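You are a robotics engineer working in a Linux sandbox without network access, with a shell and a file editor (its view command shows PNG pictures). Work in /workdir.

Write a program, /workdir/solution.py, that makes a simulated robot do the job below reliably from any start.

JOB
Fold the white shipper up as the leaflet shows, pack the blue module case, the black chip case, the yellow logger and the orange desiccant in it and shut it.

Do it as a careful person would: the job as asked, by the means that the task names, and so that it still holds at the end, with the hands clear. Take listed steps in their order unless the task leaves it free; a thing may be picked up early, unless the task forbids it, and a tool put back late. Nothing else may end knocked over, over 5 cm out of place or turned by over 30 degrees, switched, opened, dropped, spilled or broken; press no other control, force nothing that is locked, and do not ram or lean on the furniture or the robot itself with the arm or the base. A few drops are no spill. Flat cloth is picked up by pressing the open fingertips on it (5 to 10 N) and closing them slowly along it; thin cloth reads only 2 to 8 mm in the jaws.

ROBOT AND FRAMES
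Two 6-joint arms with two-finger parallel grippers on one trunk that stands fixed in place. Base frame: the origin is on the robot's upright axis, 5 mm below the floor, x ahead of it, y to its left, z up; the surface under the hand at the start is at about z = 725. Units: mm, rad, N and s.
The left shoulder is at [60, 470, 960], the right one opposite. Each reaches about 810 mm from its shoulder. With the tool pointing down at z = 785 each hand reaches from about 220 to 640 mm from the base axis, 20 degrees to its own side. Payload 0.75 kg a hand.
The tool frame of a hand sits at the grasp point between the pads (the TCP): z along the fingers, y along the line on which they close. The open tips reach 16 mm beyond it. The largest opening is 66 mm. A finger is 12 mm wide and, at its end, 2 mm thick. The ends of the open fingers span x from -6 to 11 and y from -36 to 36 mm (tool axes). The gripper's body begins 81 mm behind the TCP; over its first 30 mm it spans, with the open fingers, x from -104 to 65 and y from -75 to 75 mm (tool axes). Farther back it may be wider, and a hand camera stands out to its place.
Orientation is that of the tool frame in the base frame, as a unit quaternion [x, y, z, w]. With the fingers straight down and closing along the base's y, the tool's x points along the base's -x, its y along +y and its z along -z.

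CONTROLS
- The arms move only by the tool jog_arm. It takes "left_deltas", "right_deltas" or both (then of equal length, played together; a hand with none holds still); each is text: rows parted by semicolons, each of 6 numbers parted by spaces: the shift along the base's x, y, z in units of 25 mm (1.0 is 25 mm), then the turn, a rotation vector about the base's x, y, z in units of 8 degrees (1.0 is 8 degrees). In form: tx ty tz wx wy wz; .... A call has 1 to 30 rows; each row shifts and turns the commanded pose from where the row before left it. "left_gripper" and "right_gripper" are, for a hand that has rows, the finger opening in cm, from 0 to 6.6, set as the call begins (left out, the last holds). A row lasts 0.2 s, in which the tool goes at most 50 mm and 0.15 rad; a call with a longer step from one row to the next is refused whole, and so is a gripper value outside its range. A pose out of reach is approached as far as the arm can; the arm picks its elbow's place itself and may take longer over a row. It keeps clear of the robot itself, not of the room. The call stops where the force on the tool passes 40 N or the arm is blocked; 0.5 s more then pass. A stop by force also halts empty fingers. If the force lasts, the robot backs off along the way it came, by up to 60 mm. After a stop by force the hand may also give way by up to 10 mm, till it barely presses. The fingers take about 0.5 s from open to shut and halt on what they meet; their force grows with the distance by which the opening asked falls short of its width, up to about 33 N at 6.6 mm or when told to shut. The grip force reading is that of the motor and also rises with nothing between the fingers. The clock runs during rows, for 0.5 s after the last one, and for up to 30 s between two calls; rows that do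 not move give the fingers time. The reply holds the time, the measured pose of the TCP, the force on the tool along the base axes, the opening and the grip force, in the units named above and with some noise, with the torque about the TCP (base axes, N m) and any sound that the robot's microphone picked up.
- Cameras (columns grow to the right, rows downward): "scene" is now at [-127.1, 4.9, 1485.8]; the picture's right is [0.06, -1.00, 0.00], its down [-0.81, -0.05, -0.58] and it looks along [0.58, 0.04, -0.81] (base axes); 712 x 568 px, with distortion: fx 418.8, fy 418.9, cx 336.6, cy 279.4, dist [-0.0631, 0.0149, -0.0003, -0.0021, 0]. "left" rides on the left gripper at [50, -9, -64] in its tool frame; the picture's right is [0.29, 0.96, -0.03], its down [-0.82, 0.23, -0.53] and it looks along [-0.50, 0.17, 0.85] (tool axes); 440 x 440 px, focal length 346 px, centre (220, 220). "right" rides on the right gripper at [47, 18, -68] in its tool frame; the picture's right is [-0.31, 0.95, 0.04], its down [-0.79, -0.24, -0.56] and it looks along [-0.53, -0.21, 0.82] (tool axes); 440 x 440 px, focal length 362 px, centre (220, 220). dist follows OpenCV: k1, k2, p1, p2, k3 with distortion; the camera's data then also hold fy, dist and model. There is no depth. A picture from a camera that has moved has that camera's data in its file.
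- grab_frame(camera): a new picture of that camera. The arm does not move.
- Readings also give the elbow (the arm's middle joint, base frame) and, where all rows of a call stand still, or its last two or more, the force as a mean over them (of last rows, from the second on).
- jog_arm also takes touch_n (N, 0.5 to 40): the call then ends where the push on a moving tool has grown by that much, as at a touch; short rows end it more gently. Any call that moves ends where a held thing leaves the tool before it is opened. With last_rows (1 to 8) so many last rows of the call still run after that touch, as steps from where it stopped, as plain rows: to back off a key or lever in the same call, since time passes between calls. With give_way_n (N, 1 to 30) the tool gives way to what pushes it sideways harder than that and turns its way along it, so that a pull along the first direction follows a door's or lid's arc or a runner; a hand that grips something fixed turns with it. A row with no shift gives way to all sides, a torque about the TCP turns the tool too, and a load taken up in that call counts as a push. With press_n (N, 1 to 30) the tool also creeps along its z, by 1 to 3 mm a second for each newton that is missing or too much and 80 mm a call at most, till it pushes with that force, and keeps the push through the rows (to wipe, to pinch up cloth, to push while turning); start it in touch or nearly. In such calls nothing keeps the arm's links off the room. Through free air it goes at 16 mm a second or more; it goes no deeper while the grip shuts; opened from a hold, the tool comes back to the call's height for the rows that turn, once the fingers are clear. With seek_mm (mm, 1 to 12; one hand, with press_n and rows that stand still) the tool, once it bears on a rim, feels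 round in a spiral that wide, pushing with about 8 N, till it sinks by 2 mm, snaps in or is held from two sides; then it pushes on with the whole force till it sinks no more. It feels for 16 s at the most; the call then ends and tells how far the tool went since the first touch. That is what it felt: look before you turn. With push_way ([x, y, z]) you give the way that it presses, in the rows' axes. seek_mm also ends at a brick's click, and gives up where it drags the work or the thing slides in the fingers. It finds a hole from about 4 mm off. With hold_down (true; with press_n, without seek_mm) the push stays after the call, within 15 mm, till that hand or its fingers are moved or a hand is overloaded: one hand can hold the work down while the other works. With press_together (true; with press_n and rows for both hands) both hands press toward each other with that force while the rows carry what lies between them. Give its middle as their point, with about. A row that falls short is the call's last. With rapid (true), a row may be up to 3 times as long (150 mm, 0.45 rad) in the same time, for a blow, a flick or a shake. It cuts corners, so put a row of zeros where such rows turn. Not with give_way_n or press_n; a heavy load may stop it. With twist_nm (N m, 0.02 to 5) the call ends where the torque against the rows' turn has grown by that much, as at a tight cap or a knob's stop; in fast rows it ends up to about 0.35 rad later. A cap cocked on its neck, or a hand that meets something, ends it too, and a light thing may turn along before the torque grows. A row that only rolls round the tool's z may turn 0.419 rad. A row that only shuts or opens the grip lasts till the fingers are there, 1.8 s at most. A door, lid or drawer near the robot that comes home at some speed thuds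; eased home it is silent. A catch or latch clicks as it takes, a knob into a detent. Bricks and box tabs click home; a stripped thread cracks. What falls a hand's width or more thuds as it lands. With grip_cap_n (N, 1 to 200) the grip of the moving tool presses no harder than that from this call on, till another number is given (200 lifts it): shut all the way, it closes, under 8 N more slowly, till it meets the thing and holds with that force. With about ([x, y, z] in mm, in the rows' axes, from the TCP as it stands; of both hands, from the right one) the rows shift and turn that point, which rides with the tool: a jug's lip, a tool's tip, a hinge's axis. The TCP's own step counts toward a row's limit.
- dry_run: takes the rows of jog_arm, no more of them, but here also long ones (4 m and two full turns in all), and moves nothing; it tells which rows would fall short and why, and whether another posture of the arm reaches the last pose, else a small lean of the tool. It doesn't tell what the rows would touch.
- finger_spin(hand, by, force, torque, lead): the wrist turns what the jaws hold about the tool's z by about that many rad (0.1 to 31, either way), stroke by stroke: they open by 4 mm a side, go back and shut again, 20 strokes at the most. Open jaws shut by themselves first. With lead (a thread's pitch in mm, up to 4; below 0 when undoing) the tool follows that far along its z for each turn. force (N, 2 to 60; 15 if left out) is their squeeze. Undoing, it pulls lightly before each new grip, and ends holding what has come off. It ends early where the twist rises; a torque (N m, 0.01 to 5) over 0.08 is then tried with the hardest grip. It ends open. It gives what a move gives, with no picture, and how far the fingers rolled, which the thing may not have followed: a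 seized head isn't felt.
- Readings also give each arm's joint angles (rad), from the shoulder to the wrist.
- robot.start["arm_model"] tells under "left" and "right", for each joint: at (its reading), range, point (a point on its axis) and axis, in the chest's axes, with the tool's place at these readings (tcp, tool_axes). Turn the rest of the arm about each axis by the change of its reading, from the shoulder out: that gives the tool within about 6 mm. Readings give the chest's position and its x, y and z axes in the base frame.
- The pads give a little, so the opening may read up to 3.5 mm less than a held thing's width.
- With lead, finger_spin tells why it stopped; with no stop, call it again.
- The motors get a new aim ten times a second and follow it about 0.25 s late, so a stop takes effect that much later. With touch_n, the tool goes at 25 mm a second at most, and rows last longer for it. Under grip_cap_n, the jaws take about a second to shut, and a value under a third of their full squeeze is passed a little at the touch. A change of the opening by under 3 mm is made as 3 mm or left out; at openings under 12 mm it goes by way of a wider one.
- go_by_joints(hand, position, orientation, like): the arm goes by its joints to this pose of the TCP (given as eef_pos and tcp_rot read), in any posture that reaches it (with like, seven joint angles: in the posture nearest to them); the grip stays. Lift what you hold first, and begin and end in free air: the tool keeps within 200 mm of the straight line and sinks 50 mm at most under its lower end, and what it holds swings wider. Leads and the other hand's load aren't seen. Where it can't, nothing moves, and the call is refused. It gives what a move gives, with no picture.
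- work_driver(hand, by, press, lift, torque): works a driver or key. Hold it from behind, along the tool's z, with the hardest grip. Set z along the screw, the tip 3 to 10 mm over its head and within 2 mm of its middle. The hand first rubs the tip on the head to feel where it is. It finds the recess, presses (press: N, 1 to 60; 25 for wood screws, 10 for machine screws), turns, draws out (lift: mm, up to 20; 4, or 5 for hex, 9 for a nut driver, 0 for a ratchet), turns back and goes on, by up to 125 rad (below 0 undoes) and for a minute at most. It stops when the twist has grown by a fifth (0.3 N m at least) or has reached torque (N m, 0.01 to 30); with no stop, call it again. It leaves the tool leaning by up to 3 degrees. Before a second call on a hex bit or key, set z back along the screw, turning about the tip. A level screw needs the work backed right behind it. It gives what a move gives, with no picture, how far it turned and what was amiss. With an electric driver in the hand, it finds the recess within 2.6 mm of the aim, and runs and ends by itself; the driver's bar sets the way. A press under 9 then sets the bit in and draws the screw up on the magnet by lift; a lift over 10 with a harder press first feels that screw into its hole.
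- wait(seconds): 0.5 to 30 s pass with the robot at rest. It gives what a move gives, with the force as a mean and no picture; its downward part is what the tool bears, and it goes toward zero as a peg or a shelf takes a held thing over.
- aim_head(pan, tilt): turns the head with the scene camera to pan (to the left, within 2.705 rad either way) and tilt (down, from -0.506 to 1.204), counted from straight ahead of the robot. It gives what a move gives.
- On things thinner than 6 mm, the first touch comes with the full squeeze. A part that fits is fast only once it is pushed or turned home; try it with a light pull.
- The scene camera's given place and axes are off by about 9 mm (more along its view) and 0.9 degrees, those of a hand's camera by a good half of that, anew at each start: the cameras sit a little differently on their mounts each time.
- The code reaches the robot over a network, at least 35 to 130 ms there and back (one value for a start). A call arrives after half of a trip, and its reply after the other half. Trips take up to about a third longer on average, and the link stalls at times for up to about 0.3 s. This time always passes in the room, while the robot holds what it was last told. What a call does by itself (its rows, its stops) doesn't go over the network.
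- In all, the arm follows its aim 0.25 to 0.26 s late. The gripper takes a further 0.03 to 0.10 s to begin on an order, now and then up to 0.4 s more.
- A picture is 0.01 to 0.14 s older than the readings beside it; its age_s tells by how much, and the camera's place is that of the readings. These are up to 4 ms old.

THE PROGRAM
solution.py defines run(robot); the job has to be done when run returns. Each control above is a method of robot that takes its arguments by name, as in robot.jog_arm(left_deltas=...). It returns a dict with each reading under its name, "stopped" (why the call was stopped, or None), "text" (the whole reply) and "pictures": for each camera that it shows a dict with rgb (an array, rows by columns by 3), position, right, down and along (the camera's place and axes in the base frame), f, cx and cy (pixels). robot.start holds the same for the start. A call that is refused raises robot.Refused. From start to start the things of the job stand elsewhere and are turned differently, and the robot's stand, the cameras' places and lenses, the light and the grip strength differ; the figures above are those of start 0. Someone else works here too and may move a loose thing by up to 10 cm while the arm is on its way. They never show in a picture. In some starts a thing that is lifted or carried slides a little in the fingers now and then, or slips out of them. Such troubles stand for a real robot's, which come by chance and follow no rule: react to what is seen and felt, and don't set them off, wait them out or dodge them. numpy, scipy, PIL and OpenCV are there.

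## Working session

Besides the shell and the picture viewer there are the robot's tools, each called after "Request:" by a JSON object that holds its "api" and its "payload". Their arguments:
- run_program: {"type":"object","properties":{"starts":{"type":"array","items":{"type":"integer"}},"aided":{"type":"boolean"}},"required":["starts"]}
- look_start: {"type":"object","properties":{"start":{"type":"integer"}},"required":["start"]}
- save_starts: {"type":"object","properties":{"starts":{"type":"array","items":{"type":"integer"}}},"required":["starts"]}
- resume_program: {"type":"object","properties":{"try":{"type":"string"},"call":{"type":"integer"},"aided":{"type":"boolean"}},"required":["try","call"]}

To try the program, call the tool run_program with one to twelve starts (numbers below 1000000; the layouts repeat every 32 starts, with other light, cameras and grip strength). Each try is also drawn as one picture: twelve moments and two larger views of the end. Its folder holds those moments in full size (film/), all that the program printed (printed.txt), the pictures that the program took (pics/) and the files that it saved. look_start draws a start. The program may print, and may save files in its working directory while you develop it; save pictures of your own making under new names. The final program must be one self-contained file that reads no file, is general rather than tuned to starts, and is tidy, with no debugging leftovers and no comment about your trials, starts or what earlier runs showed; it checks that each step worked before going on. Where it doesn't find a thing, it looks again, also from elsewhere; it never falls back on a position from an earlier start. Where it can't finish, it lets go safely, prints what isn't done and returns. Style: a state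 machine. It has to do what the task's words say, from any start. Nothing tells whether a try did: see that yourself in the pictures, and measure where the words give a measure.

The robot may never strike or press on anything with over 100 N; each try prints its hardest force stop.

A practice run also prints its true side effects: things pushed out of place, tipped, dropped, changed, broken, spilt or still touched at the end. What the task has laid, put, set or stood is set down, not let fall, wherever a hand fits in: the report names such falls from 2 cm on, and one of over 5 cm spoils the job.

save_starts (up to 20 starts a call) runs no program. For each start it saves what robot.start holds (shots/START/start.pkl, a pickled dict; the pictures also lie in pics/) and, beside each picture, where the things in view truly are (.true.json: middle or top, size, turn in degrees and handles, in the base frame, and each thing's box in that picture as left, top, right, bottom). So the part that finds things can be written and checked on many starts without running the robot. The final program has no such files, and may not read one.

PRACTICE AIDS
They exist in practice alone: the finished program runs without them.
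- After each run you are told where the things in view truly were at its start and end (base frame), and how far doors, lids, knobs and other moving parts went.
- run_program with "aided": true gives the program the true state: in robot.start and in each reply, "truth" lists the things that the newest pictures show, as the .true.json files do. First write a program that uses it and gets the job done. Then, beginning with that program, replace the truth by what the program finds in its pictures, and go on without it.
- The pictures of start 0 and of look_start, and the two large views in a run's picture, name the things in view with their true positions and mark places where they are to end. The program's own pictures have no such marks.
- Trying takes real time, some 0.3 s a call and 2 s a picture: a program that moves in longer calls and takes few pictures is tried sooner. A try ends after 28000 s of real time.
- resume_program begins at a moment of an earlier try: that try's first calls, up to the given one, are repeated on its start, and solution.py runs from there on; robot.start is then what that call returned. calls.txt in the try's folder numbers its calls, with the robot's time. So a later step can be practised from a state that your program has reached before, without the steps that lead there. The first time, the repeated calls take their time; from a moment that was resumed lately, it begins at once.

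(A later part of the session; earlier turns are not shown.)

```bash
cd /workdir; cat > util.py <<'E'
import json,pickle,numpy as np
def truth(i):
    d={}
    for c in ['scene','left','right']:
        for t in json.load(open(f'shots/{i}/pics/000_{c}.true.json'))['things']: d[t['name']]=t
    return d
def start(i): return pickle.load(open(f'shots/{i}/start.pkl','rb'))
E
python3 -c "
from util import *
from collections import defaultdict
acc=defaultdict(list)
for i in range(32):
    d=truth(i); s=start(i)
    w=d['white shipper']; c=np.array(w['centre'])
    l=np.array(d['white shipper lid']['centre'])-np.array(d['white shipper inner wall']['centre']) if 'white shipper inner wall' in d and 'white shipper lid' in d else None
    yaw=np.degrees(np.arctan2(-l[0],l[1])) if l is not None else None
    print(i,w['centre'],w['size'],w['yaw'],yaw and round(yaw,1),[(n.split()[0][:3],d[n]['centre'][:2]) for n in d if 'shipper' not in n])
    if yaw is None: continue
    a=np.radians(yaw);R=np.array([[np.cos(a),-np.sin(a),0],[np.sin(a),np.cos(a),0],[0,0,1]])
    for n,t in d.items():
        if 'shipper' in n:
            for k in ['centre','pivot','top']:
                if k in t: acc[n,k].append(R.T@(np.array(t[k])-c))
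            if 'handles' in t: acc[n,'h'].append(R.T@(np.array(t['handles'][0])-c))
for k in sorted(acc): print(k,len(acc[k]),np.mean(acc[k],0).round(1),np.std(acc[k],0).round(1))
" | sed 's/\.0\b//g'
```

```text
0 [369, -32, 726] [203, 173, 3] 9 9 [('blu', [428, -376]), ('bla', [675, 209]), ('yel', [284, -324]), ('ora', [325, 382])]
1 [417, -49, 723] [203, 173, 3] -15 None [('blu', [543, 409]), ('bla', [328, 369]), ('yel', [348, -454]), ('ora', [423, -309])]
2 [375, 72, 716] [203, 173, 3] 22 22.6 [('blu', [436, 469]), ('bla', [424, -349]), ('yel', [515, -306]), ('ora', [308, 514])]
3 [371, -73, 730] [203, 173, 3] 35 34.8 [('blu', [330, -387]), ('bla', [306, 377]), ('yel', [416, 246]), ('ora', [553, -306])]
4 [457, -125, 727] [203, 173, 3] 35 None [('blu', [607, -408]), ('bla', [489, 293]), ('yel', [392, 414]), ('ora', [303, -411])]
5 [448, -92, 726] [203, 173, 3] 33 32.7 [('blu', [337, 446]), ('bla', [534, 261]), ('yel', [494, -440]), ('ora', [401, -312])]
6 [429, -38, 723] [203, 173, 3] -7 -6.9 [('blu', [392, -317]), ('bla', [481, -437]), ('yel', [481, 470]), ('ora', [434, 357])]
7 [443, -56, 717] [203, 173, 3] 11 10.7 [('blu', [545, -388]), ('bla', [335, 446]), ('yel', [459, -474]), ('ora', [458, 402])]
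8 [420, -82, 731] [203, 173, 3] -18 -17.9 [('blu', [435, -424]), ('bla', [504, 343]), ('yel', [257, -328]), ('ora', [567, 418])]
9 [411, -48, 721] [203, 173, 3] 2 2.1 [('blu', [406, 456]), ('bla', [479, -405]), ('yel', [465, 383]), ('ora', [338, -381])]
10 [477, 22, 716] [203, 173, 3] 179 179 [('blu', [531, 472]), ('bla', [321, -405]), ('yel', [259, -496]), ('ora', [506, 309])]
11 [456, -57, 712] [203, 173, 3] 21 None [('blu', [369, -369]), ('bla', [465, 437]), ('yel', [344, -275]), ('ora', [373, 487])]
12 [386, -87, 723] [203, 173, 3] 19 19.3 [('blu', [404, -423]), ('bla', [314, -321]), ('yel', [530, 392]), ('ora', [366, 418])]
13 [426, -8, 718] [203, 173, 3] 14 None [('blu', [607, 329]), ('bla', [533, -327]), ('yel', [341, 376]), ('ora', [339, -272])]
14 [447, -83, 726] [203, 173, 3] 26 26.3 [('blu', [550, -419]), ('bla', [404, -373]), ('yel', [511, 321]), ('ora', [378, 335])]
15 [403, -52, 713] [203, 173, 3] 22 21.9 [('blu', [353, -425]), ('bla', [371, -296]), ('yel', [465, 302]), ('ora', [393, 429])]
16 [418, -44, 715] [203, 173, 3] 1 None [('blu', [600, -348]), ('bla', [382, -385]), ('yel', [469, 516]), ('ora', [279, 425])]
17 [423, -8, 712] [203, 173, 3] -3 -3.1 [('blu', [681, -298]), ('bla', [409, 381]), ('yel', [619, 363]), ('ora', [530, -361])]
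18 [418, -39, 729] [203, 173, 3] 19 18.5 [('blu', [283, -306]), ('bla', [374, 347]), ('yel', [580, -325]), ('ora', [272, 447])]
19 [402, -101, 724] [203, 173, 3] 33 33.5 [('blu', [503, 401]), ('bla', [357, -420]), ('yel', [524, -431]), ('ora', [459, 273])]
20 [424, -19, 712] [203, 173, 3] 8 None [('blu', [649, 293]), ('bla', [427, -299]), ('yel', [415, -417]), ('ora', [564, 474])]
21 [342, -85, 712] [203, 173, 3] -14 -14.2 [('blu', [327, -444]), ('bla', [612, 337]), ('yel', [388, 456]), ('ora', [427, -358])]
22 [434, 6, 714] [203, 173, 3] 1 None [('blu', [434, -275]), ('bla', [538, 377]), ('yel', [424, -370]), ('ora', [252, 133])]
23 [385, 71, 720] [203, 173, 3] 34 None [('blu', [339, 432]), ('bla', [504, 344]), ('yel', [429, -240]), ('ora', [511, -370])]
24 [446, -45, 729] [203, 173, 3] 29 None [('blu', [638, -345]), ('bla', [341, 336]), ('yel', [447, 322]), ('ora', [490, -316])]
25 [391, -28, 725] [203, 173, 3] 13 12.5 [('blu', [657, 345]), ('bla', [405, 405]), ('yel', [496, -498]), ('ora', [348, -404])]
26 [337, -17, 728] [203, 173, 3] 10 9.7 [('blu', [603, -467]), ('bla', [376, -478]), ('yel', [337, 382]), ('ora', [469, 352])]
27 [399, 141, 720] [203, 173, 3] 143 143.3 [('blu', [477, 390]), ('bla', [350, 388]), ('yel', [456, -342]), ('ora', [302, -281])]
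28 [392, -98, 719] [203, 173, 3] 176 176.4 [('blu', [408, -509]), ('bla', [249, -550]), ('yel', [555, 170]), ('ora', [337, 196])]
29 [366, -42, 730] [203, 173, 3] 36 35.9 [('blu', [474, 364]), ('bla', [536, -277]), ('yel', [450, -350]), ('ora', [280, 401])]
30 [366, 39, 713] [203, 173, 3] 8 8.2 [('blu', [462, 389]), ('bla', [319, 477]), ('yel', [528, -296]), ('ora', [396, -344])]
31 [421, -91, 726] [203, 173, 3] -2 None [('blu', [675, -244]), ('bla', [318, 312]), ('yel', [567, -301]), ('ora', [606, 277])]
('shipper leaflet', 'centre') 1 [ 337.2 -198.9  131. ] [0. 0. 0.]
('white shipper', 'centre') 22 [0. 0. 0.] [0. 0. 0.]
('white shipper back wall', 'centre') 20 [ -0.  111.2   0. ] [0.3 0.4 0. ]
('white shipper back wall', 'pivot') 20 [-0.1 86.5  0. ] [0.4 0.4 0. ]
('white shipper front wall', 'centre') 22 [  -0.  -111.4    0. ] [0.5 0.5 0. ]
('white shipper front wall', 'pivot') 22 [ -0.1 -86.7   0. ] [0.5 0.4 0. ]
('white shipper inner wall', 'centre') 22 [-1.000e-01 -1.666e+02  0.000e+00] [0.3 0.4 0. ]
('white shipper inner wall', 'h') 22 [  -0.  -182.8    0. ] [0.5 0.4 0. ]
('white shipper inner wall', 'pivot') 22 [ 1.000e-01 -1.425e+02  0.000e+00] [0.5 0.4 0. ]
('white shipper inside', 'top') 22 [-0.   1.7  1.5] [0.4 0.4 0.5]
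('white shipper left back ear', 'centre') 11 [-125.9  110.7    0. ] [0.4 0.5 0. ]
('white shipper left back ear', 'h') 11 [-116.1  131.6    0. ] [0.5 0.4 0. ]
('white shipper left back ear', 'pivot') 11 [-126.7   83.     0. ] [0.3 0.5 0. ]
('white shipper left front ear', 'centre') 20 [-126.1 -112.6    0. ] [0.4 0.4 0. ]
('white shipper left front ear', 'h') 20 [-116.2 -135.3    0. ] [0.4 0.5 0. ]
('white shipper left front ear', 'pivot') 20 [-126.7  -83.3    0. ] [0.3 0.4 0. ]
('white shipper left lid wing', 'centre') 14 [-116.1  220.3    0. ] [0.5 0.5 0. ]
('white shipper left lid wing', 'h') 14 [-130.   231.6    0. ] [0.4 0.5 0. ]
('white shipper left lid wing', 'pivot') 14 [-97.  217.3   0. ] [0.3 0.5 0. ]
('white shipper left side', 'centre') 14 [-1.262e+02  1.000e-01  0.000e+00] [0.5 0.4 0. ]
('white shipper left side', 'pivot') 14 [-1.016e+02  1.000e-01  0.000e+00] [0.4 0.4 0. ]
('white shipper lid', 'centre') 22 [-1.000e-01  2.172e+02  0.000e+00] [0.3 0.4 0. ]
('white shipper lid', 'pivot') 22 [  0.  135.7   0. ] [0.3 0.4 0. ]
('white shipper lid flap', 'centre') 15 [ -0.  318.7   0. ] [0.5 0.4 0. ]
('white shipper lid flap', 'h') 15 [1.000e-01 3.316e+02 0.000e+00] [0.4 0.4 0. ]
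('white shipper lid flap', 'pivot') 15 [1.000e-01 2.985e+02 0.000e+00] [0.4 0.4 0. ]
('white shipper right back ear', 'centre') 8 [125.8 110.9   0. ] [0.3 0.4 0. ]
('white shipper right back ear', 'h') 8 [121.6 131.9   0. ] [0.3 0.4 0. ]
('white shipper right back ear', 'pivot') 8 [126.7  83.4   0. ] [0.3 0.5 0. ]
('white shipper right front ear', 'centre') 11 [ 125.8 -112.5    0. ] [0.4 0.4 0. ]
('white shipper right front ear', 'h') 11 [ 121.5 -135.3    0. ] [0.5 0.4 0. ]
('white shipper right front ear', 'pivot') 11 [126.6 -83.2   0. ] [0.4 0.4 0. ]
('white shipper right lid wing', 'centre') 13 [115.9 220.5   0. ] [0.5 0.4 0. ]
('white shipper right lid wing', 'h') 13 [129.9 231.7   0. ] [0.4 0.4 0. ]
('white shipper right lid wing', 'pivot') 13 [ 96.9 217.3   0. ] [0.5 0.4 0. ]
('white shipper right side', 'centre') 5 [1.258e+02 1.000e-01 0.000e+00] [0.3 0.2 0. ]
('white shipper right side', 'pivot') 5 [101.3   0.    0. ] [0.3 0.5 0. ]
('white shipper wall top', 'centre') 22 [  -0.  -139.2    0. ] [0.5 0.4 0. ]
('white shipper wall top', 'pivot') 22 [  -0.  -135.6    0. ] [0.5 0.4 0. ]
```

```bash
cd /workdir; cat > solution.py <<'E'
import numpy as np, time, os, pickle
from scipy.spatial.transform import Rotation as Rot
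def rows(d,w,n):
    return '; '.join([' '.join('%.4f'%v for v in list(np.array(d)/25/n)+list(np.array(w)/8/n))]*n)
def run(robot):
    print(os.getcwd(), os.listdir('.'))
    t=time.time()
    def show(r,h='right'):
        print(round(time.time()-t,1),r['clock'],r[h+'_eef_pos'],r[h+'_tcp_rot'],r[h+'_ft_force'],r[h+'_joint angles'],r['stopped'],list(r.get('pictures',{})))
    show(robot.start)
    r=robot.jog_arm(right_deltas=rows([0,0,0],[0,0,0],1)); print(r['text']); print(r.keys()); show(r)
    for i in range(2):
        r=robot.jog_arm(right_deltas=rows([0,0,0],[0,0,0],1)); show(r)
    for d in ([50,0,0],[-50,0,0],[0,50,0],[0,-50,0],[0,0,50],[0,0,-50],[0,0,-50],[0,0,2],[0,0,2],[0,0,2],[0,0,2],[0,0,2],[0,0,2],[0,0,38]):
        r=robot.jog_arm(right_deltas=rows(d,[0,0,0],4)); print(d,end=' ');show(r)
    r=robot.jog_arm(right_deltas=rows([150,100,-30],[0,-35,0],10),left_deltas=rows([0,100,0],[0,0,90],10)[:0]+rows([0,100,0],[0,0,80],10)); show(r)
    r=robot.grab_frame(camera='right'); show(r); print(r['text'])
    robot.grab_frame(camera='scene')
    print(robot.dry_run(right_deltas=rows([400,0,-200],[0,0,0],2)))
    r=robot.jog_arm(right_deltas=rows([50,60,-10],[0,0,0],10),left_deltas=rows([0,-150,150],[-80,0,0],10),left_gripper=0); show(r)
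    robot.grab_frame(camera='right');robot.grab_frame(camera='scene');robot.grab_frame(camera='left')
    r=robot.jog_arm(right_deltas=rows([0,-100,0],[0,0,0],11),left_deltas=rows([-150,-100,50],[0,-85,0],11),left_gripper=0); show(r)
    robot.grab_frame(camera='right');robot.grab_frame(camera='scene')
E
```

```text
(no output)
```

Request:
{"api": "run_program", "payload": {"starts": [0], "aided": true}}

```text
start 0: the program crashed; ended at 24 s after 19 calls; force stops 0; side effects: none; picture: runs/003_start0/film.png
truly, at the start (base frame, mm): white shipper middle [369.0, -32.0, 726.0], turned 9.0 degrees; blue module case middle [428.0, -376.0, 733.0], turned 161.0 degrees; white shipper inside top [369.0, -30.0, 728.0], turned 9.0 degrees; black chip case middle [675.0, 209.0, 734.0], turned -13.0 degrees; yellow logger middle [284.0, -324.0, 734.0], turned -10.0 degrees; orange desiccant middle [325.0, 382.0, 735.0], turned 145.0 degrees; white shipper inner wall middle [395.0, -197.0, 726.0], turned to -0.0 degrees (shut 90.0, open 0.0); white shipper wall top middle [391.0, -170.0, 726.0], turned to -0.0 degrees (shut 90.0, open 0.0); white shipper front wall middle [386.0, -142.0, 726.0], turned to -0.0 degrees (shut 90.0, open 0.0); white shipper right front ear middle [511.0, -124.0, 726.0], turned to -0.0 degrees (shut 90.0, open 0.0); white shipper left front ear middle [262.0, -163.0, 726.0], turned to -0.0 degrees (shut 90.0, open 0.0); white shipper back wall middle [352.0, 78.0, 726.0], turned to -0.0 degrees (shut 90.0, open 0.0); white shipper lid middle [335.0, 182.0, 726.0], turned to -0.0 degrees (shut 90.0, open 0.0); white shipper left lid wing middle [220.0, 167.0, 726.0], turned to 0.0 degrees (shut 90.0, open 0.0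); white shipper left back ear middle [227.0, 57.0, 726.0], turned to 0.0 degrees (shut 90.0, open 0.0); white shipper right lid wing middle [449.0, 204.0, 726.0], turned to 0.0 degrees (shut 90.0, open 0.0)
truly, at the end (base frame, mm): white shipper middle [369.0, -32.0, 726.0], turned 9.0 degrees; blue module case middle [428.0, -376.0, 733.0], turned 161.0 degrees; white shipper inside top [369.0, -30.0, 728.0], turned 9.0 degrees; black chip case middle [675.0, 209.0, 734.0], turned -13.0 degrees; yellow logger middle [284.0, -324.0, 734.0], turned -10.0 degrees; orange desiccant middle [325.0, 382.0, 735.0], turned 145.0 degrees; shipper leaflet middle [757.0, -92.0, 857.0], turned -96.0 degrees; white shipper right front ear middle [511.0, -124.0, 726.0], turned to -0.0 degrees (shut 90.0, open 0.0); white shipper right side middle [494.0, -12.0, 726.0], turned to 0.0 degrees (shut 90.0, open 0.0); white shipper wall top middle [391.0, -170.0, 726.0], turned to -0.0 degrees (shut 90.0, open 0.0); white shipper front wall middle [386.0, -142.0, 726.0], turned to -0.0 degrees (shut 90.0, open 0.0); white shipper inner wall middle [395.0, -197.0, 726.0], turned to -0.0 degrees (shut 90.0, open 0.0); white shipper lid middle [335.0, 182.0, 726.0], turned to -0.0 degrees (shut 90.0, open 0.0); white shipper lid flap middle [319.0, 283.0, 726.0], turned to 0.0 degrees (shut 90.0, open 0.0); white shipper right back ear middle [476.0, 97.0, 726.0], turned to 0.0 degrees (shut 90.0, open 0.0); white shipper left lid wing middle [220.0, 167.0, 726.0], turned to 0.0 degrees (shut 90.0, open 0.0)
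truly, parts that move: white shipper inner wall turns from 90 (shut) to 0 (open) degrees: -0 at the start, -0 to -0 on the way, -0 at the end; white shipper wall top turns from 90 (shut) to 0 (open) degrees: -0 at the start, -0 to -0 on the way, -0 at the end; white shipper front wall turns from 90 (shut) to 0 (open) degrees: -0 at the start, -0 to -0 on the way, -0 at the end; white shipper right front ear turns from 90 (shut) to 0 (open) degrees: -0 at the start, -0 to -0 on the way, -0 at the end; white shipper left front ear turns from 90 (shut) to 0 (open) degrees: -0 at the start, -0 to -0 on the way, -0 at the end; white shipper back wall turns from 90 (shut) to 0 (open) degrees: -0 at the start, -0 to -0 on the way, -0 at the end; white shipper lid turns from 90 (shut) to 0 (open) degrees: -0 at the start, -0 to -0 on the way, -0 at the end; white shipper left lid wing turns from 90 (shut) to 0 (open) degrees: 0 at the start, 0 to 0 on the way, 0 at the end
0.006, -0.005] [-7.7, -5.0, -3.0] [0.663, 0.361, 0.0, 1.286, -0.002, 1.511, 0.656] None []
[0, -50, 0] 4.6 7.7 [423.0, -234.7, 993.1] [-0.001, 1.0, -0.01, -0.012] [7.9, 6.0, 1.9] [0.576, 0.284, 0.0, 1.415, -0.002, 1.473, 0.574] None []
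[0, 0, 50] 5.3 9.1 [421.8, -235.1, 1037.8] [-0.001, 1.0, -0.011, -0.016] [0.6, 0.3, -3.8] [0.576, 0.276, 0.0, 1.278, -0.002, 1.627, 0.572] None []
[0, 0, -50] 6.1 10.4 [422.0, -234.9, 996.5] [-0.001, 1.0, -0.008, -0.01] [6.1, 3.5, 1.4] [0.576, 0.276, 0.0, 1.415, -0.002, 1.477, 0.572] None []
[0, 0, -50] 7.1 11.8 [422.0, -235.5, 953.2] [-0.003, 1.0, -0.003, -0.003] [0.6, 1.0, 2.5] [0.576, 0.29, 0.0, 1.543, -0.002, 1.316, 0.571] None []
[0, 0, 2] 7.9 13.2 [422.0, -235.8, 952.9] [-0.003, 1.0, -0.003, -0.003] [0.1, 0.0, 0.5] [0.576, 0.29, 0.0, 1.543, -0.002, 1.316, 0.571] None []
[0, 0, 2] 8.6 14.5 [421.0, -236.3, 952.6] [-0.003, 1.0, -0.004, -0.004] [-3.6, -2.6, -1.4] [0.576, 0.29, 0.0, 1.543, -0.002, 1.319, 0.571] None []
[0, 0, 2] 9.3 15.9 [420.6, -236.5, 952.6] [-0.003, 1.0, -0.004, -0.005] [-2.3, -2.0, -0.9] [0.576, 0.29, 0.0, 1.543, -0.002, 1.323, 0.571] None []
[0, 0, 2] 10.3 17.2 [419.4, -237.3, 952.9] [-0.002, 1.0, -0.007, -0.009] [-4.8, -2.3, -2.7] [0.576, 0.29, 0.0, 1.543, -0.002, 1.33, 0.571] None []
[0, 0, 2] 11.0 18.6 [419.4, -237.3, 954.4] [-0.002, 1.0, -0.007, -0.01] [-4.2, -3.1, -3.3] [0.576, 0.29, 0.0, 1.538, -0.002, 1.337, 0.571] None []
[0, 0, 2] 11.7 20.0 [419.3, -237.4, 955.7] [-0.002, 1.0, -0.008, -0.011] [-3.9, -2.0, -3.1] [0.576, 0.29, 0.0, 1.534, -0.002, 1.344, 0.571] None []
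[0, 0, 38] 12.4 21.3 [421.2, -236.1, 986.4] [-0.003, 1.0, -0.011, -0.016] [0.4, 0.1, -3.2] [0.576, 0.284, 0.0, 1.436, -0.002, 1.459, 0.571] None []
14.1 23.9 [568.9, -140.0, 963.1] [-0.003, 0.957, -0.007, 0.29] [-7.9, -6.2, 0.2] [0.696, 0.614, 0.0, 1.094, -0.445, 1.014, 0.846] None []
Traceback (most recent call last):
  File "solution.py", line 17, in run
    r=robot.grab_frame(camera='right'); show(r); print(r['text'])
                                        ~~~~^^^
  File "solution.py", line 9, in show
    print(round(time.time()-t,1),r['clock'],r[h+'_eef_pos'],r[h+'_tcp_rot'],r[h+'_ft_force'],r[h+'_joint angles'],r['stopped'],list(r.get('pictures',{})))
                                 ~^^^^^^^^^
KeyError: 'clock'
```

```bash
cd /workdir; ls runs/003_start0 runs/003_start0/*/; head -c 3500 runs/003_start0/printed.txt; head -3 runs/003_start0/calls.txt | cut -c1-300
```

```text
runs/003_start0:
calls.txt
film
film.png
pics
printed.txt
solution.py

runs/003_start0/film/:
00_0s.png
01_0s.png
02_5s.png
03_5s.png
04_10s.png
05_10s.png
06_16s.png
07_16s.png
08_21s.png
09_21s.png
10_24s.png
11_24s.png

runs/003_start0/pics/:
000_left.json
000_left.png
000_right.json
000_right.png
000_scene.json
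000_scene.png
023_right.json
023_right.png
/workdir/runs/003_start0 ['.link', 'solution.py', 'printed.txt', 'pics']
0.0 0.0 [421.7, -236.5, 997.3] [-0.002, 1.0, -0.005, -0.007] [-0.4, 0.5, 0.4] [0.574, 0.265, 0.0, 1.429, -0.002, 1.464, 0.569] None ['scene', 'right', 'left']
clock: 0.8
left_eef_pos: [330.2, 123.6, 1051.7]
left_tcp_rot: [0.002, 1.0, 0.006, -0.006]
left_ft_force: [0.0, -0.3, -0.4]
left_mean force: [-0.08, -0.45, -0.07]
left_moment: [-0.03, -0.08, 0.0]
left_gripper_width: 66.0
left_grip_force: 0.0
left_joint angles: [0.908, 0.291, 0.0, 1.208, 0.003, 1.66, 0.902]
left_elbow: [147.9, 357.0, 1230.1]
right_eef_pos: [421.7, -236.5, 997.3]
right_tcp_rot: [-0.002, 1.0, -0.005, -0.007]
right_ft_force: [-0.6, -0.4, -1.2]
right_mean force: [-0.48, -0.07, -0.63]
right_moment: [0.09, -0.08, 0.02]
right_gripper_width: 66.0
right_grip_force: 0.0
right_joint angles: [0.574, 0.265, 0.0, 1.429, -0.002, 1.464, 0.569]
right_elbow: [173.9, -395.9, 1233.8]
right joints allow a turn about the tool's z of: [2.443, -3.491]
chest position: [0.0, 0.1, 959.9]
chest axes: [[1.0, 0.0, 0.0], [0.0, 1.0, 0.0], [0.0, 0.0, 1.0]]
head pan, tilt: [0.061, 0.951]
dict_keys(['stopped', 'text', 'clock', 'left_eef_pos', 'left_tcp_rot', 'left_ft_force', 'left_mean force', 'left_moment', 'left_gripper_width', 'left_grip_force', 'left_joint angles', 'left_elbow', 'right_eef_pos', 'right_tcp_rot', 'right_ft_force', 'right_mean force', 'right_moment', 'right_gripper_width', 'right_grip_force', 'right_joint angles', 'right_elbow', "right joints allow a turn about the tool's z of", 'chest position', 'chest axes', 'head pan, tilt', 'truth', 'pictures'])
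0.4 0.8 [421.7, -236.5, 997.3] [-0.002, 1.0, -0.005, -0.007] [-0.6, -0.4, -1.2] [0.574, 0.265, 0.0, 1.429, -0.002, 1.464, 0.569] None []
0.8 1.5 [421.7, -236.5, 997.3] [-0.002, 1.0, -0.005, -0.007] [-0.8, -0.7, -0.5] [0.574, 0.265, 0.0, 1.429, -0.002, 1.464, 0.569] None []
1.3 2.3 [421.7, -236.5, 997.3] [-0.002, 1.0, -0.005, -0.007] [-0.2, -0.7, -0.2] [0.574, 0.265, 0.0, 1.429, -0.002, 1.464, 0.569] None []
[50, 0, 0] 2.0 3.6 [470.6, -238.0, 997.6] [-0.001, 1.0, -0.005, -0.007] [-8.8, -5.2, -3.3] [0.515, 0.414, 0.0, 1.203, -0.002, 1.543, 0.511] None []
[-50, 0, 0] 2.7 5.0 [423.0, -237.7, 991.8] [-0.002, 1.0, -0.009, -0.012] [8.3, 5.9, 1.1] [0.571, 0.279, 0.0, 1.426, -0.002, 1.468, 0.565] None []
[0, 50, 0] 3.8 6.4 [421.0, -189.1, 996.9] [-0.003, 1.0, -0.006, -0.005] [-7.7, -5.0, -3.0] [0.663, 0.361, 0.0, 1.286, -0.002, 1.511, 0.656] None []
[0, -50, 0] 4.6 7.7 [423.0, -234.7, 993.1] [-0.001, 1.0, -0.01, -0.012] [7.9, 6.0, 1.9] [0.576, 0.284, 0.0, 1.415, -0.002, 1.473, 0.574] None []
[0, 0, 50] 5.3 9.1 [421.8, -235.1, 1037.8] [-0.001, 1.0, -0.011, -0.016] [0.6, 0.3, -3.8] [0.576, 0.276, 0.0, 1.278, -0.002, 1.627, 0.572] None []
[0, 0, -50] 6.1 10.4 [422.0, -234.9, 996.5] [-0.001, 1.0, -0.008, -0.01] [6.1, 3.5, 1.4] [0.576, 0.276, 0.0, 1.415, -0.002, 1.477, 0.572] None []
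[0, 0, -50] 7.1 11.8 [422.0, -235.5, 953.2] [-0.003, 1.0, -0.003, -0.003] [0.6, 1.0, 2.5] [0.576, 0.29, 0.0, 1.543, -0.002, 1.316, 0.571] None []
[0, 0, 2] 7.9 13.2 [422.0, -235.8, 952.9] [-0.003, 1.0, -0.003, -0.003] [0.1, 0.0, 0.5] [0.576, 0.29, 0.0, 1.543, -0.002, 1.316, 0.571] None []
[0, 0, 2] 8.6 14.5 [421.0, -236.3, 952.6] [-0.003, 1.0, -0.004, -0.004] [-3.6, -2.6, -1.4] [0.576, 0.29, 0.0, 1.543, -0.002, 1.319, 0.571] None []
[0, 0, 2] 9.3 15.9 [420.6, -236.5, 952.6] [-0.003, 1.0, -0.004, -0.005] [-2.3, -2.0, -0.9] [0.576, 0.29, 0.0, 1.543, -0.002, 1.323, 0.571] None []
[0, 0, 2] 10.3 17.2 [41 0.8 s jog_arm
2 1.5 s jog_arm
3 2.3 s jog_arm
```

```bash
cd /workdir; cat > kin.py <<'E'
import numpy as np
from scipy.spatial.transform import Rotation as Rot
E
python3 -c "
from util import *
for i in range(0,32,5):
    m=start(i)['arm_model']
    for h in m:
        a=m[h];P=np.array(a['point']);q=a['at']
        e=P[3]-P[1]
        print(h,P[1],np.linalg.norm(e).round(1),(np.arctan2(np.hypot(*e[:2]),e[2])-q[1]).round(4),np.linalg.norm(P[5]-P[3]).round(1),np.linalg.norm(np.array(a['tcp'])-P[5]).round(1),start(i)['chest position'],(np.array(a['tcp'])+start(i)['chest position']-start(i)[h+'_eef_pos']).round(1),start(i)[h+'_eef_pos'],start(i)[h+'_tcp_rot'])
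"
cat > solution.py <<'E'
import numpy as np, time, os, pickle
def rows(d,w,n):
    return '; '.join([' '.join('%.4f'%v for v in list(np.array(d)/25/n)+list(np.array(w)/8/n))]*n)
def run(robot):
    r=robot.jog_arm(right_deltas=rows([150,100,-60],[0,-35,0],11),left_deltas=rows([0,100,0],[0,0,90],11))
    r=robot.grab_frame(camera='right'); print(r.keys(), r['text'][:300])
    robot.grab_frame(camera='scene')
    print(robot.dry_run(right_deltas=rows([400,0,-200],[0,0,0],2)))
    print(robot.dry_run(right_deltas=rows([0,0,0],[0,0,0],1)))
    r=robot.jog_arm(right_deltas=rows([50,70,-10],[0,-10,0],10),left_deltas=rows([0,-150,50],[-80,0,0],10),left_gripper=0)
    robot.grab_frame(camera='right');robot.grab_frame(camera='scene');robot.grab_frame(camera='left')
    r=robot.jog_arm(right_deltas=rows([0,-100,0],[0,0,0],11),left_deltas=rows([-150,-100,50],[0,-85,0],11),left_gripper=0)
    robot.grab_frame(camera='right');robot.grab_frame(camera='scene')
E
```

```text
left [ 60. 470.   0.] 305.9 0.196 300.0 199.8 [0.0, 0.1, 959.9] [-0.1  0.1  0. ] [330.2, 123.7, 1051.7] [0.002, 1.0, 0.006, -0.006]
right [  60. -470.    0.] 305.9 0.196 300.0 199.7 [0.0, 0.1, 959.9] [ 0.   0.  -0.1] [421.7, -236.5, 997.3] [-0.002, 1.0, -0.005, -0.007]
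left [ 60. 470.   0.] 305.8 0.1959 300.1 199.7 [0.1, 0.2, 960.0] [-0.1  0.4 -0.1] [342.2, 83.4, 1019.8] [0.003, 1.0, 0.006, -0.006]
right [  60. -470.    0.] 305.9 0.1957 300.0 199.7 [0.1, 0.2, 960.0] [0.1 0.3 0.2] [378.9, -171.7, 953.7] [-0.002, 1.0, -0.004, -0.006]
left [ 60. 470.   0.] 305.9 0.1959 300.0 199.7 [-0.1, 0.1, 959.9] [-0.2  0.1 -0.2] [385.9, 156.6, 964.3] [0.002, 1.0, 0.006, -0.007]
right [  60. -470.    0.] 305.9 0.1959 300.0 199.8 [-0.1, 0.1, 959.9] [-0.2  0.3  0. ] [367.9, -196.5, 1025.4] [-0.002, 1.0, -0.005, -0.006]
left [ 60. 470.   0.] 305.8 0.196 300.0 199.8 [-0.1, -0.2, 959.8] [-0.3 -0.1 -0.1] [321.3, 146.3, 1025.3] [0.002, 1.0, 0.006, -0.005]
right [  60. -470.    0.] 305.9 0.1958 300.1 199.7 [-0.1, -0.2, 959.8] [-0.3 -0.2 -0.1] [320.7, -147.2, 1012.2] [-0.002, 1.0, -0.006, -0.004]
left [ 60. 470.   0.] 305.8 0.1959 300.1 199.7 [0.0, -0.1, 959.9] [-0.1  0.2 -0.2] [376.4, 178.2, 964.5] [0.002, 1.0, 0.005, -0.007]
right [  60. -470.    0.] 305.8 0.196 300.0 199.7 [0.0, -0.1, 959.9] [0.  0.1 0. ] [334.5, -110.1, 998.4] [-0.002, 1.0, -0.008, -0.005]
left [ 60. 470.   0.] 305.8 0.1959 300.0 199.7 [-0.0, -0.1, 959.9] [-0.2 -0.3  0. ] [279.8, 71.1, 1051.0] [0.002, 1.0, 0.007, -0.004]
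right [  60. -470.    0.] 305.9 0.196 299.9 199.7 [-0.0, -0.1, 959.9] [ 0.  -0.4  0. ] [323.8, -139.5, 1024.2] [-0.003, 1.0, -0.007, -0.003]
left [ 60. 470.   0.] 305.8 0.196 300.0 199.7 [-0.1, -0.1, 960.0] [-0.3 -0.1  0.1] [339.9, 243.1, 993.5] [0.002, 1.0, 0.005, -0.005]
right [  60. -470.    0.] 305.8 0.196 300.0 199.7 [-0.1, -0.1, 960.0] [-0.2 -0.1  0. ] [386.5, -154.2, 974.4] [-0.001, 1.0, -0.005, -0.006]
```

Request:
{"api": "run_program", "payload": {"starts": [0], "aided": true}}

```text
start 0: the program ran to its end; ended at 9 s after 12 calls; force stops 0; side effects: none; picture: runs/004_start0/film.png
truly, at the start (base frame, mm): white shipper middle [369.0, -32.0, 726.0], turned 9.0 degrees; blue module case middle [428.0, -376.0, 733.0], turned 161.0 degrees; white shipper inside top [369.0, -30.0, 728.0], turned 9.0 degrees; black chip case middle [675.0, 209.0, 734.0], turned -13.0 degrees; yellow logger middle [284.0, -324.0, 734.0], turned -10.0 degrees; orange desiccant middle [325.0, 382.0, 735.0], turned 145.0 degrees; white shipper inner wall middle [395.0, -197.0, 726.0], turned to -0.0 degrees (shut 90.0, open 0.0); white shipper wall top middle [391.0, -170.0, 726.0], turned to -0.0 degrees (shut 90.0, open 0.0); white shipper front wall middle [386.0, -142.0, 726.0], turned to -0.0 degrees (shut 90.0, open 0.0); white shipper right front ear middle [511.0, -124.0, 726.0], turned to -0.0 degrees (shut 90.0, open 0.0); white shipper left front ear middle [262.0, -163.0, 726.0], turned to -0.0 degrees (shut 90.0, open 0.0); white shipper back wall middle [352.0, 78.0, 726.0], turned to -0.0 degrees (shut 90.0, open 0.0); white shipper lid middle [335.0, 182.0, 726.0], turned to -0.0 degrees (shut 90.0, open 0.0); white shipper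 left lid wing middle [220.0, 167.0, 726.0], turned to 0.0 degrees (shut 90.0, open 0.0); white shipper left back ear middle [227.0, 57.0, 726.0], turned to 0.0 degrees (shut 90.0, open 0.0); white shipper right lid wing middle [449.0, 204.0, 726.0], turned to 0.0 degrees (shut 90.0, open 0.0)
truly, at the end (base frame, mm): white shipper middle [369.0, -32.0, 726.0], turned 9.0 degrees; blue module case middle [428.0, -376.0, 733.0], turned 161.0 degrees; white shipper inside top [369.0, -30.0, 728.0], turned 9.0 degrees; black chip case middle [675.0, 209.0, 734.0], turned -13.0 degrees; yellow logger middle [284.0, -324.0, 734.0], turned -10.0 degrees; orange desiccant middle [325.0, 382.0, 735.0], turned 145.0 degrees; shipper leaflet middle [757.0, -92.0, 857.0], turned -96.0 degrees; white shipper right front ear middle [511.0, -124.0, 726.0], turned to -0.0 degrees (shut 90.0, open 0.0); white shipper right side middle [494.0, -12.0, 726.0], turned to 0.0 degrees (shut 90.0, open 0.0); white shipper inner wall middle [395.0, -197.0, 726.0], turned to -0.0 degrees (shut 90.0, open 0.0); white shipper wall top middle [391.0, -170.0, 726.0], turned to -0.0 degrees (shut 90.0, open 0.0); white shipper front wall middle [386.0, -142.0, 726.0], turned to -0.0 degrees (shut 90.0, open 0.0); white shipper right back ear middle [476.0, 97.0, 726.0], turned to 0.0 degrees (shut 90.0, open 0.0); white shipper left front ear middle [262.0, -163.0, 726.0], turned to -0.0 degrees (shut 90.0, open 0.0); white shipper back wall middle [352.0, 78.0, 726.0], turned to -0.0 degrees (shut 90.0, open 0.0); white shipper left side middle [244.0, -52.0, 726.0], turned to 0.0 degrees (shut 90.0, open 0.0)
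truly, parts that move: white shipper inner wall turns from 90 (shut) to 0 (open) degrees: -0 at the start, -0 to -0 on the way, -0 at the end; white shipper wall top turns from 90 (shut) to 0 (open) degrees: -0 at the start, -0 to -0 on the way, -0 at the end; white shipper front wall turns from 90 (shut) to 0 (open) degrees: -0 at the start, -0 to -0 on the way, -0 at the end; white shipper right front ear turns from 90 (shut) to 0 (open) degrees: -0 at the start, -0 to -0 on the way, -0 at the end; white shipper left front ear turns from 90 (shut) to 0 (open) degrees: -0 at the start, -0 to -0 on the way, -0 at the end; white shipper back wall turns from 90 (shut) to 0 (open) degrees: -0 at the start, -0 to -0 on the way, -0 at the end; white shipper lid turns from 90 (shut) to 0 (open) degrees: -0 at the start, -0 to -0 on the way, -0 at the end; white shipper left lid wing turns from 90 (shut) to 0 (open) degrees: 0 at the start, 0 to 0 on the way, 0 at the end
, 136.0], 'yaw': 9.0}, {'name': 'black chip case', 'centre': [675.0, 209.0, 734.0], 'size': [54.0, 45.0, 18.0], 'yaw': -13.0, 'tilt': 0, 'foot_top_z': [725.0, 743.0]}, {'name': 'yellow logger', 'centre': [284.0, -324.0, 734.0], 'size': [72.0, 38.0, 19.0], 'yaw': -10.0, 'tilt': 0, 'foot_top_z': [725.0, 744.0]}, {'name': 'orange desiccant', 'centre': [325.0, 382.0, 735.0], 'size': [44.0, 44.0, 21.0], 'yaw': 145.0, 'tilt': 0, 'foot_top_z': [725.0, 745.0]}, {'name': 'white shipper right front ear', 'centre': [511.0, -124.0, 726.0], 'handles': [[510.0, -147.0, 726.0]], 'moves': 'turns', 'axis': [-0.99, -0.16, 0.0], 'pivot': [507.0, -95.0, 726.0], 'now': -0.0, 'shut_open': [90.0, 0.0]}, {'name': 'shipper leaflet', 'centre': [757.0, -92.0, 857.0], 'size': [420.0, 193.0, 265.0], 'yaw': -96.0, 'tilt': 0, 'foot_top_z':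 [725.0, 990.0]}, {'name': 'white shipper right side', 'centre': [494.0, -12.0, 726.0], 'moves': 'turns', 'axis': [0.16, -0.99, 0.0], 'pivot': [469.0, -16.0, 726.0], 'now': 0.0, 'shut_open': [90.0, 0.0]}, {'name': 'white shipper wall top', 'centre': [391.0, -170.0, 726.0], 'moves': 'turns', 'axis': [-0.99, -0.16, 0.0], 'pivot': [390.0, -166.0, 726.0], 'now': -0.0, 'shut_open': [90.0, 0.0]}, {'name': 'white shipper front wall', 'centre': [386.0, -142.0, 726.0], 'moves': 'turns', 'axis': [-0.99, -0.16, 0.0], 'pivot': [382.0, -118.0, 726.0], 'now': -0.0, 'shut_open': [90.0, 0.0]}, {'name': 'white shipper inner wall', 'centre': [395.0, -197.0, 726.0], 'handles': [[397.0, -213.0, 726.0]], 'moves': 'turns', 'axis': [-0.99, -0.16, 0.0], 'pivot': [391.0, -173.0, 726.0], 'now': -0.0, 'shut_open': [90.0, 0.0]}, {'name': 'white shipper lid', 'centre': [335.0, 182.0, 726.0], 'moves': 'turns', 'axis': [0.99, 0.16, 0.0], 'pivot': [348.0, 102.0, 726.0], 'now': -0.0, 'shut_open': [90.0, 0.0]}, {'name': 'white shipper right back ear', 'centre': [476.0, 97.0, 726.0], 'handles': [[469.0, 117.0, 726.0]], 'moves': 'turns', 'axis': [0.99, 0.16, 0.0], 'pivot': [481.0, 70.0, 726.0], 'now': 0.0, 'shut_open': [90.0, 0.0]}, {'name': 'white shipper lid flap', 'centre': [319.0, 283.0, 726.0], 'handles': [[317.0, 295.0, 726.0]], 'moves': 'turns', 'axis': [0.99, 0.16, 0.0], 'pivot': [322.0, 263.0, 726.0], 'now': 0.0, 'shut_open': [90.0, 0.0]}, {'name': 'white shipper left lid wing', 'centre': [220.0, 167.0, 726.0], 'handles': [[204.0, 176.0, 726.0]], 'moves': 'turns', 'axis': [-0.16, 0.99, 0.0], 'pivot': [239.0, 167.0, 726.0], 'now': 0.0, 'shut_open': [90.0, 0.0]}], 'pictures': {}}
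```

```bash
cd /workdir; cut -c1-700 runs/004_start0/printed.txt; ls runs/004_start0/pics | grep png; cat > mont.py <<'E'
#!/usr/bin/env python3
"""mont.py out cols size files... : montage (file may be name:x0,y0,x1,y1)"""
import sys,cv2,numpy as np,os
out,cols,size=sys.argv[1],int(sys.argv[2]),int(sys.argv[3])
ims=[]
for f in sys.argv[4:]:
    crop=None
    if ':' in f: f,c=f.split(':'); crop=list(map(int,c.split(',')))
    a=cv2.imread(f)
    if crop: a=a[crop[1]:crop[3],crop[0]:crop[2]]
    s=size/a.shape[1]; a=cv2.resize(a,None,fx=s,fy=s,interpolation=cv2.INTER_CUBIC if s>1 else cv2.INTER_AREA)
    cv2.putText(a,os.path.basename(f)[:-4],(3,14),0,.5,(0,0,255),1,cv2.LINE_AA); ims.append(a)
rows=[]
for i in range(0,len(ims),cols):
    r=ims[i:i+cols]; H=max(a.shape[0] for a in r); R=np.zeros((H,cols*size,3),np.uint8)
    for j,a in enumerate(r): R[:a.shape[0],j*size:j*size+a.shape[1]]=a[:,:size]
    rows.append(R)
cv2.imwrite('/workdir/v/'+out+'.png',np.vstack(rows))
E
chmod +x mont.py; cd runs/004_start0/pics; /workdir/mont.py a 3 520 $(ls *.png | grep -v ^000)
```

```text
dict_keys(['stopped', 'text', 'taken', 'truth', 'pictures']) taken
{'stopped': None, 'text': 'right hand would fall short: row 1, 2 (row 1: joint 2 at its end (1 is at the shoulder); short by 114.0 mm and 0.0 rad; no clear posture reaches the last pose from here)', 'right hand would fall short': 'row 1, 2 (row 1: joint 2 at its end (1 is at the shoulder); short by 114.0 mm and 0.0 rad; no clear posture reaches the last pose from here)', 'truth': [{'name': 'white shipper', 'centre': [369.0, -32.0, 726.0], 'size': [203.0, 173.0, 3.0], 'yaw': 9.0, 'tilt': 0, 'foot_top_z': [725.0, 728.0]}, {'name': 'blue module case', 'centre': [428.0, -376.0, 733.0], 'size': [100.0, 38.0, 18.0], 'yaw': 161.0, 'tilt':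 0, 'foot_top_z': [725.0, 742.0]}, {'name': 'white shipper in
{'stopped': None, 'text': 'every row is in reach', 'every row is in reach': '', 'truth': [{'name': 'white shipper', 'centre': [369.0, -32.0, 726.0], 'size': [203.0, 173.0, 3.0], 'yaw': 9.0, 'tilt': 0, 'foot_top_z': [725.0, 728.0]}, {'name': 'blue module case', 'centre': [428.0, -376.0, 733.0], 'size': [100.0, 38.0, 18.0], 'yaw': 161.0, 'tilt': 0, 'foot_top_z': [725.0, 742.0]}, {'name': 'white shipper inside', 'top': [369.0, -30.0, 728.0], 'size': [176.0, 136.0], 'yaw': 9.0}, {'name': 'black chip case', 'centre': [675.0, 209.0, 734.0], 'size': [54.0, 45.0, 18.0], 'yaw': -13.0, 'tilt': 0, 'foot_top_z': [725.0, 743.0]}, {'name': 'yellow logger', 'centre': [284.0, -324.0, 734.0], 'size': [72.0, 
000_left.png
000_right.png
000_scene.png
002_right.png
003_scene.png
007_right.png
008_scene.png
009_left.png
011_right.png
012_scene.png
```

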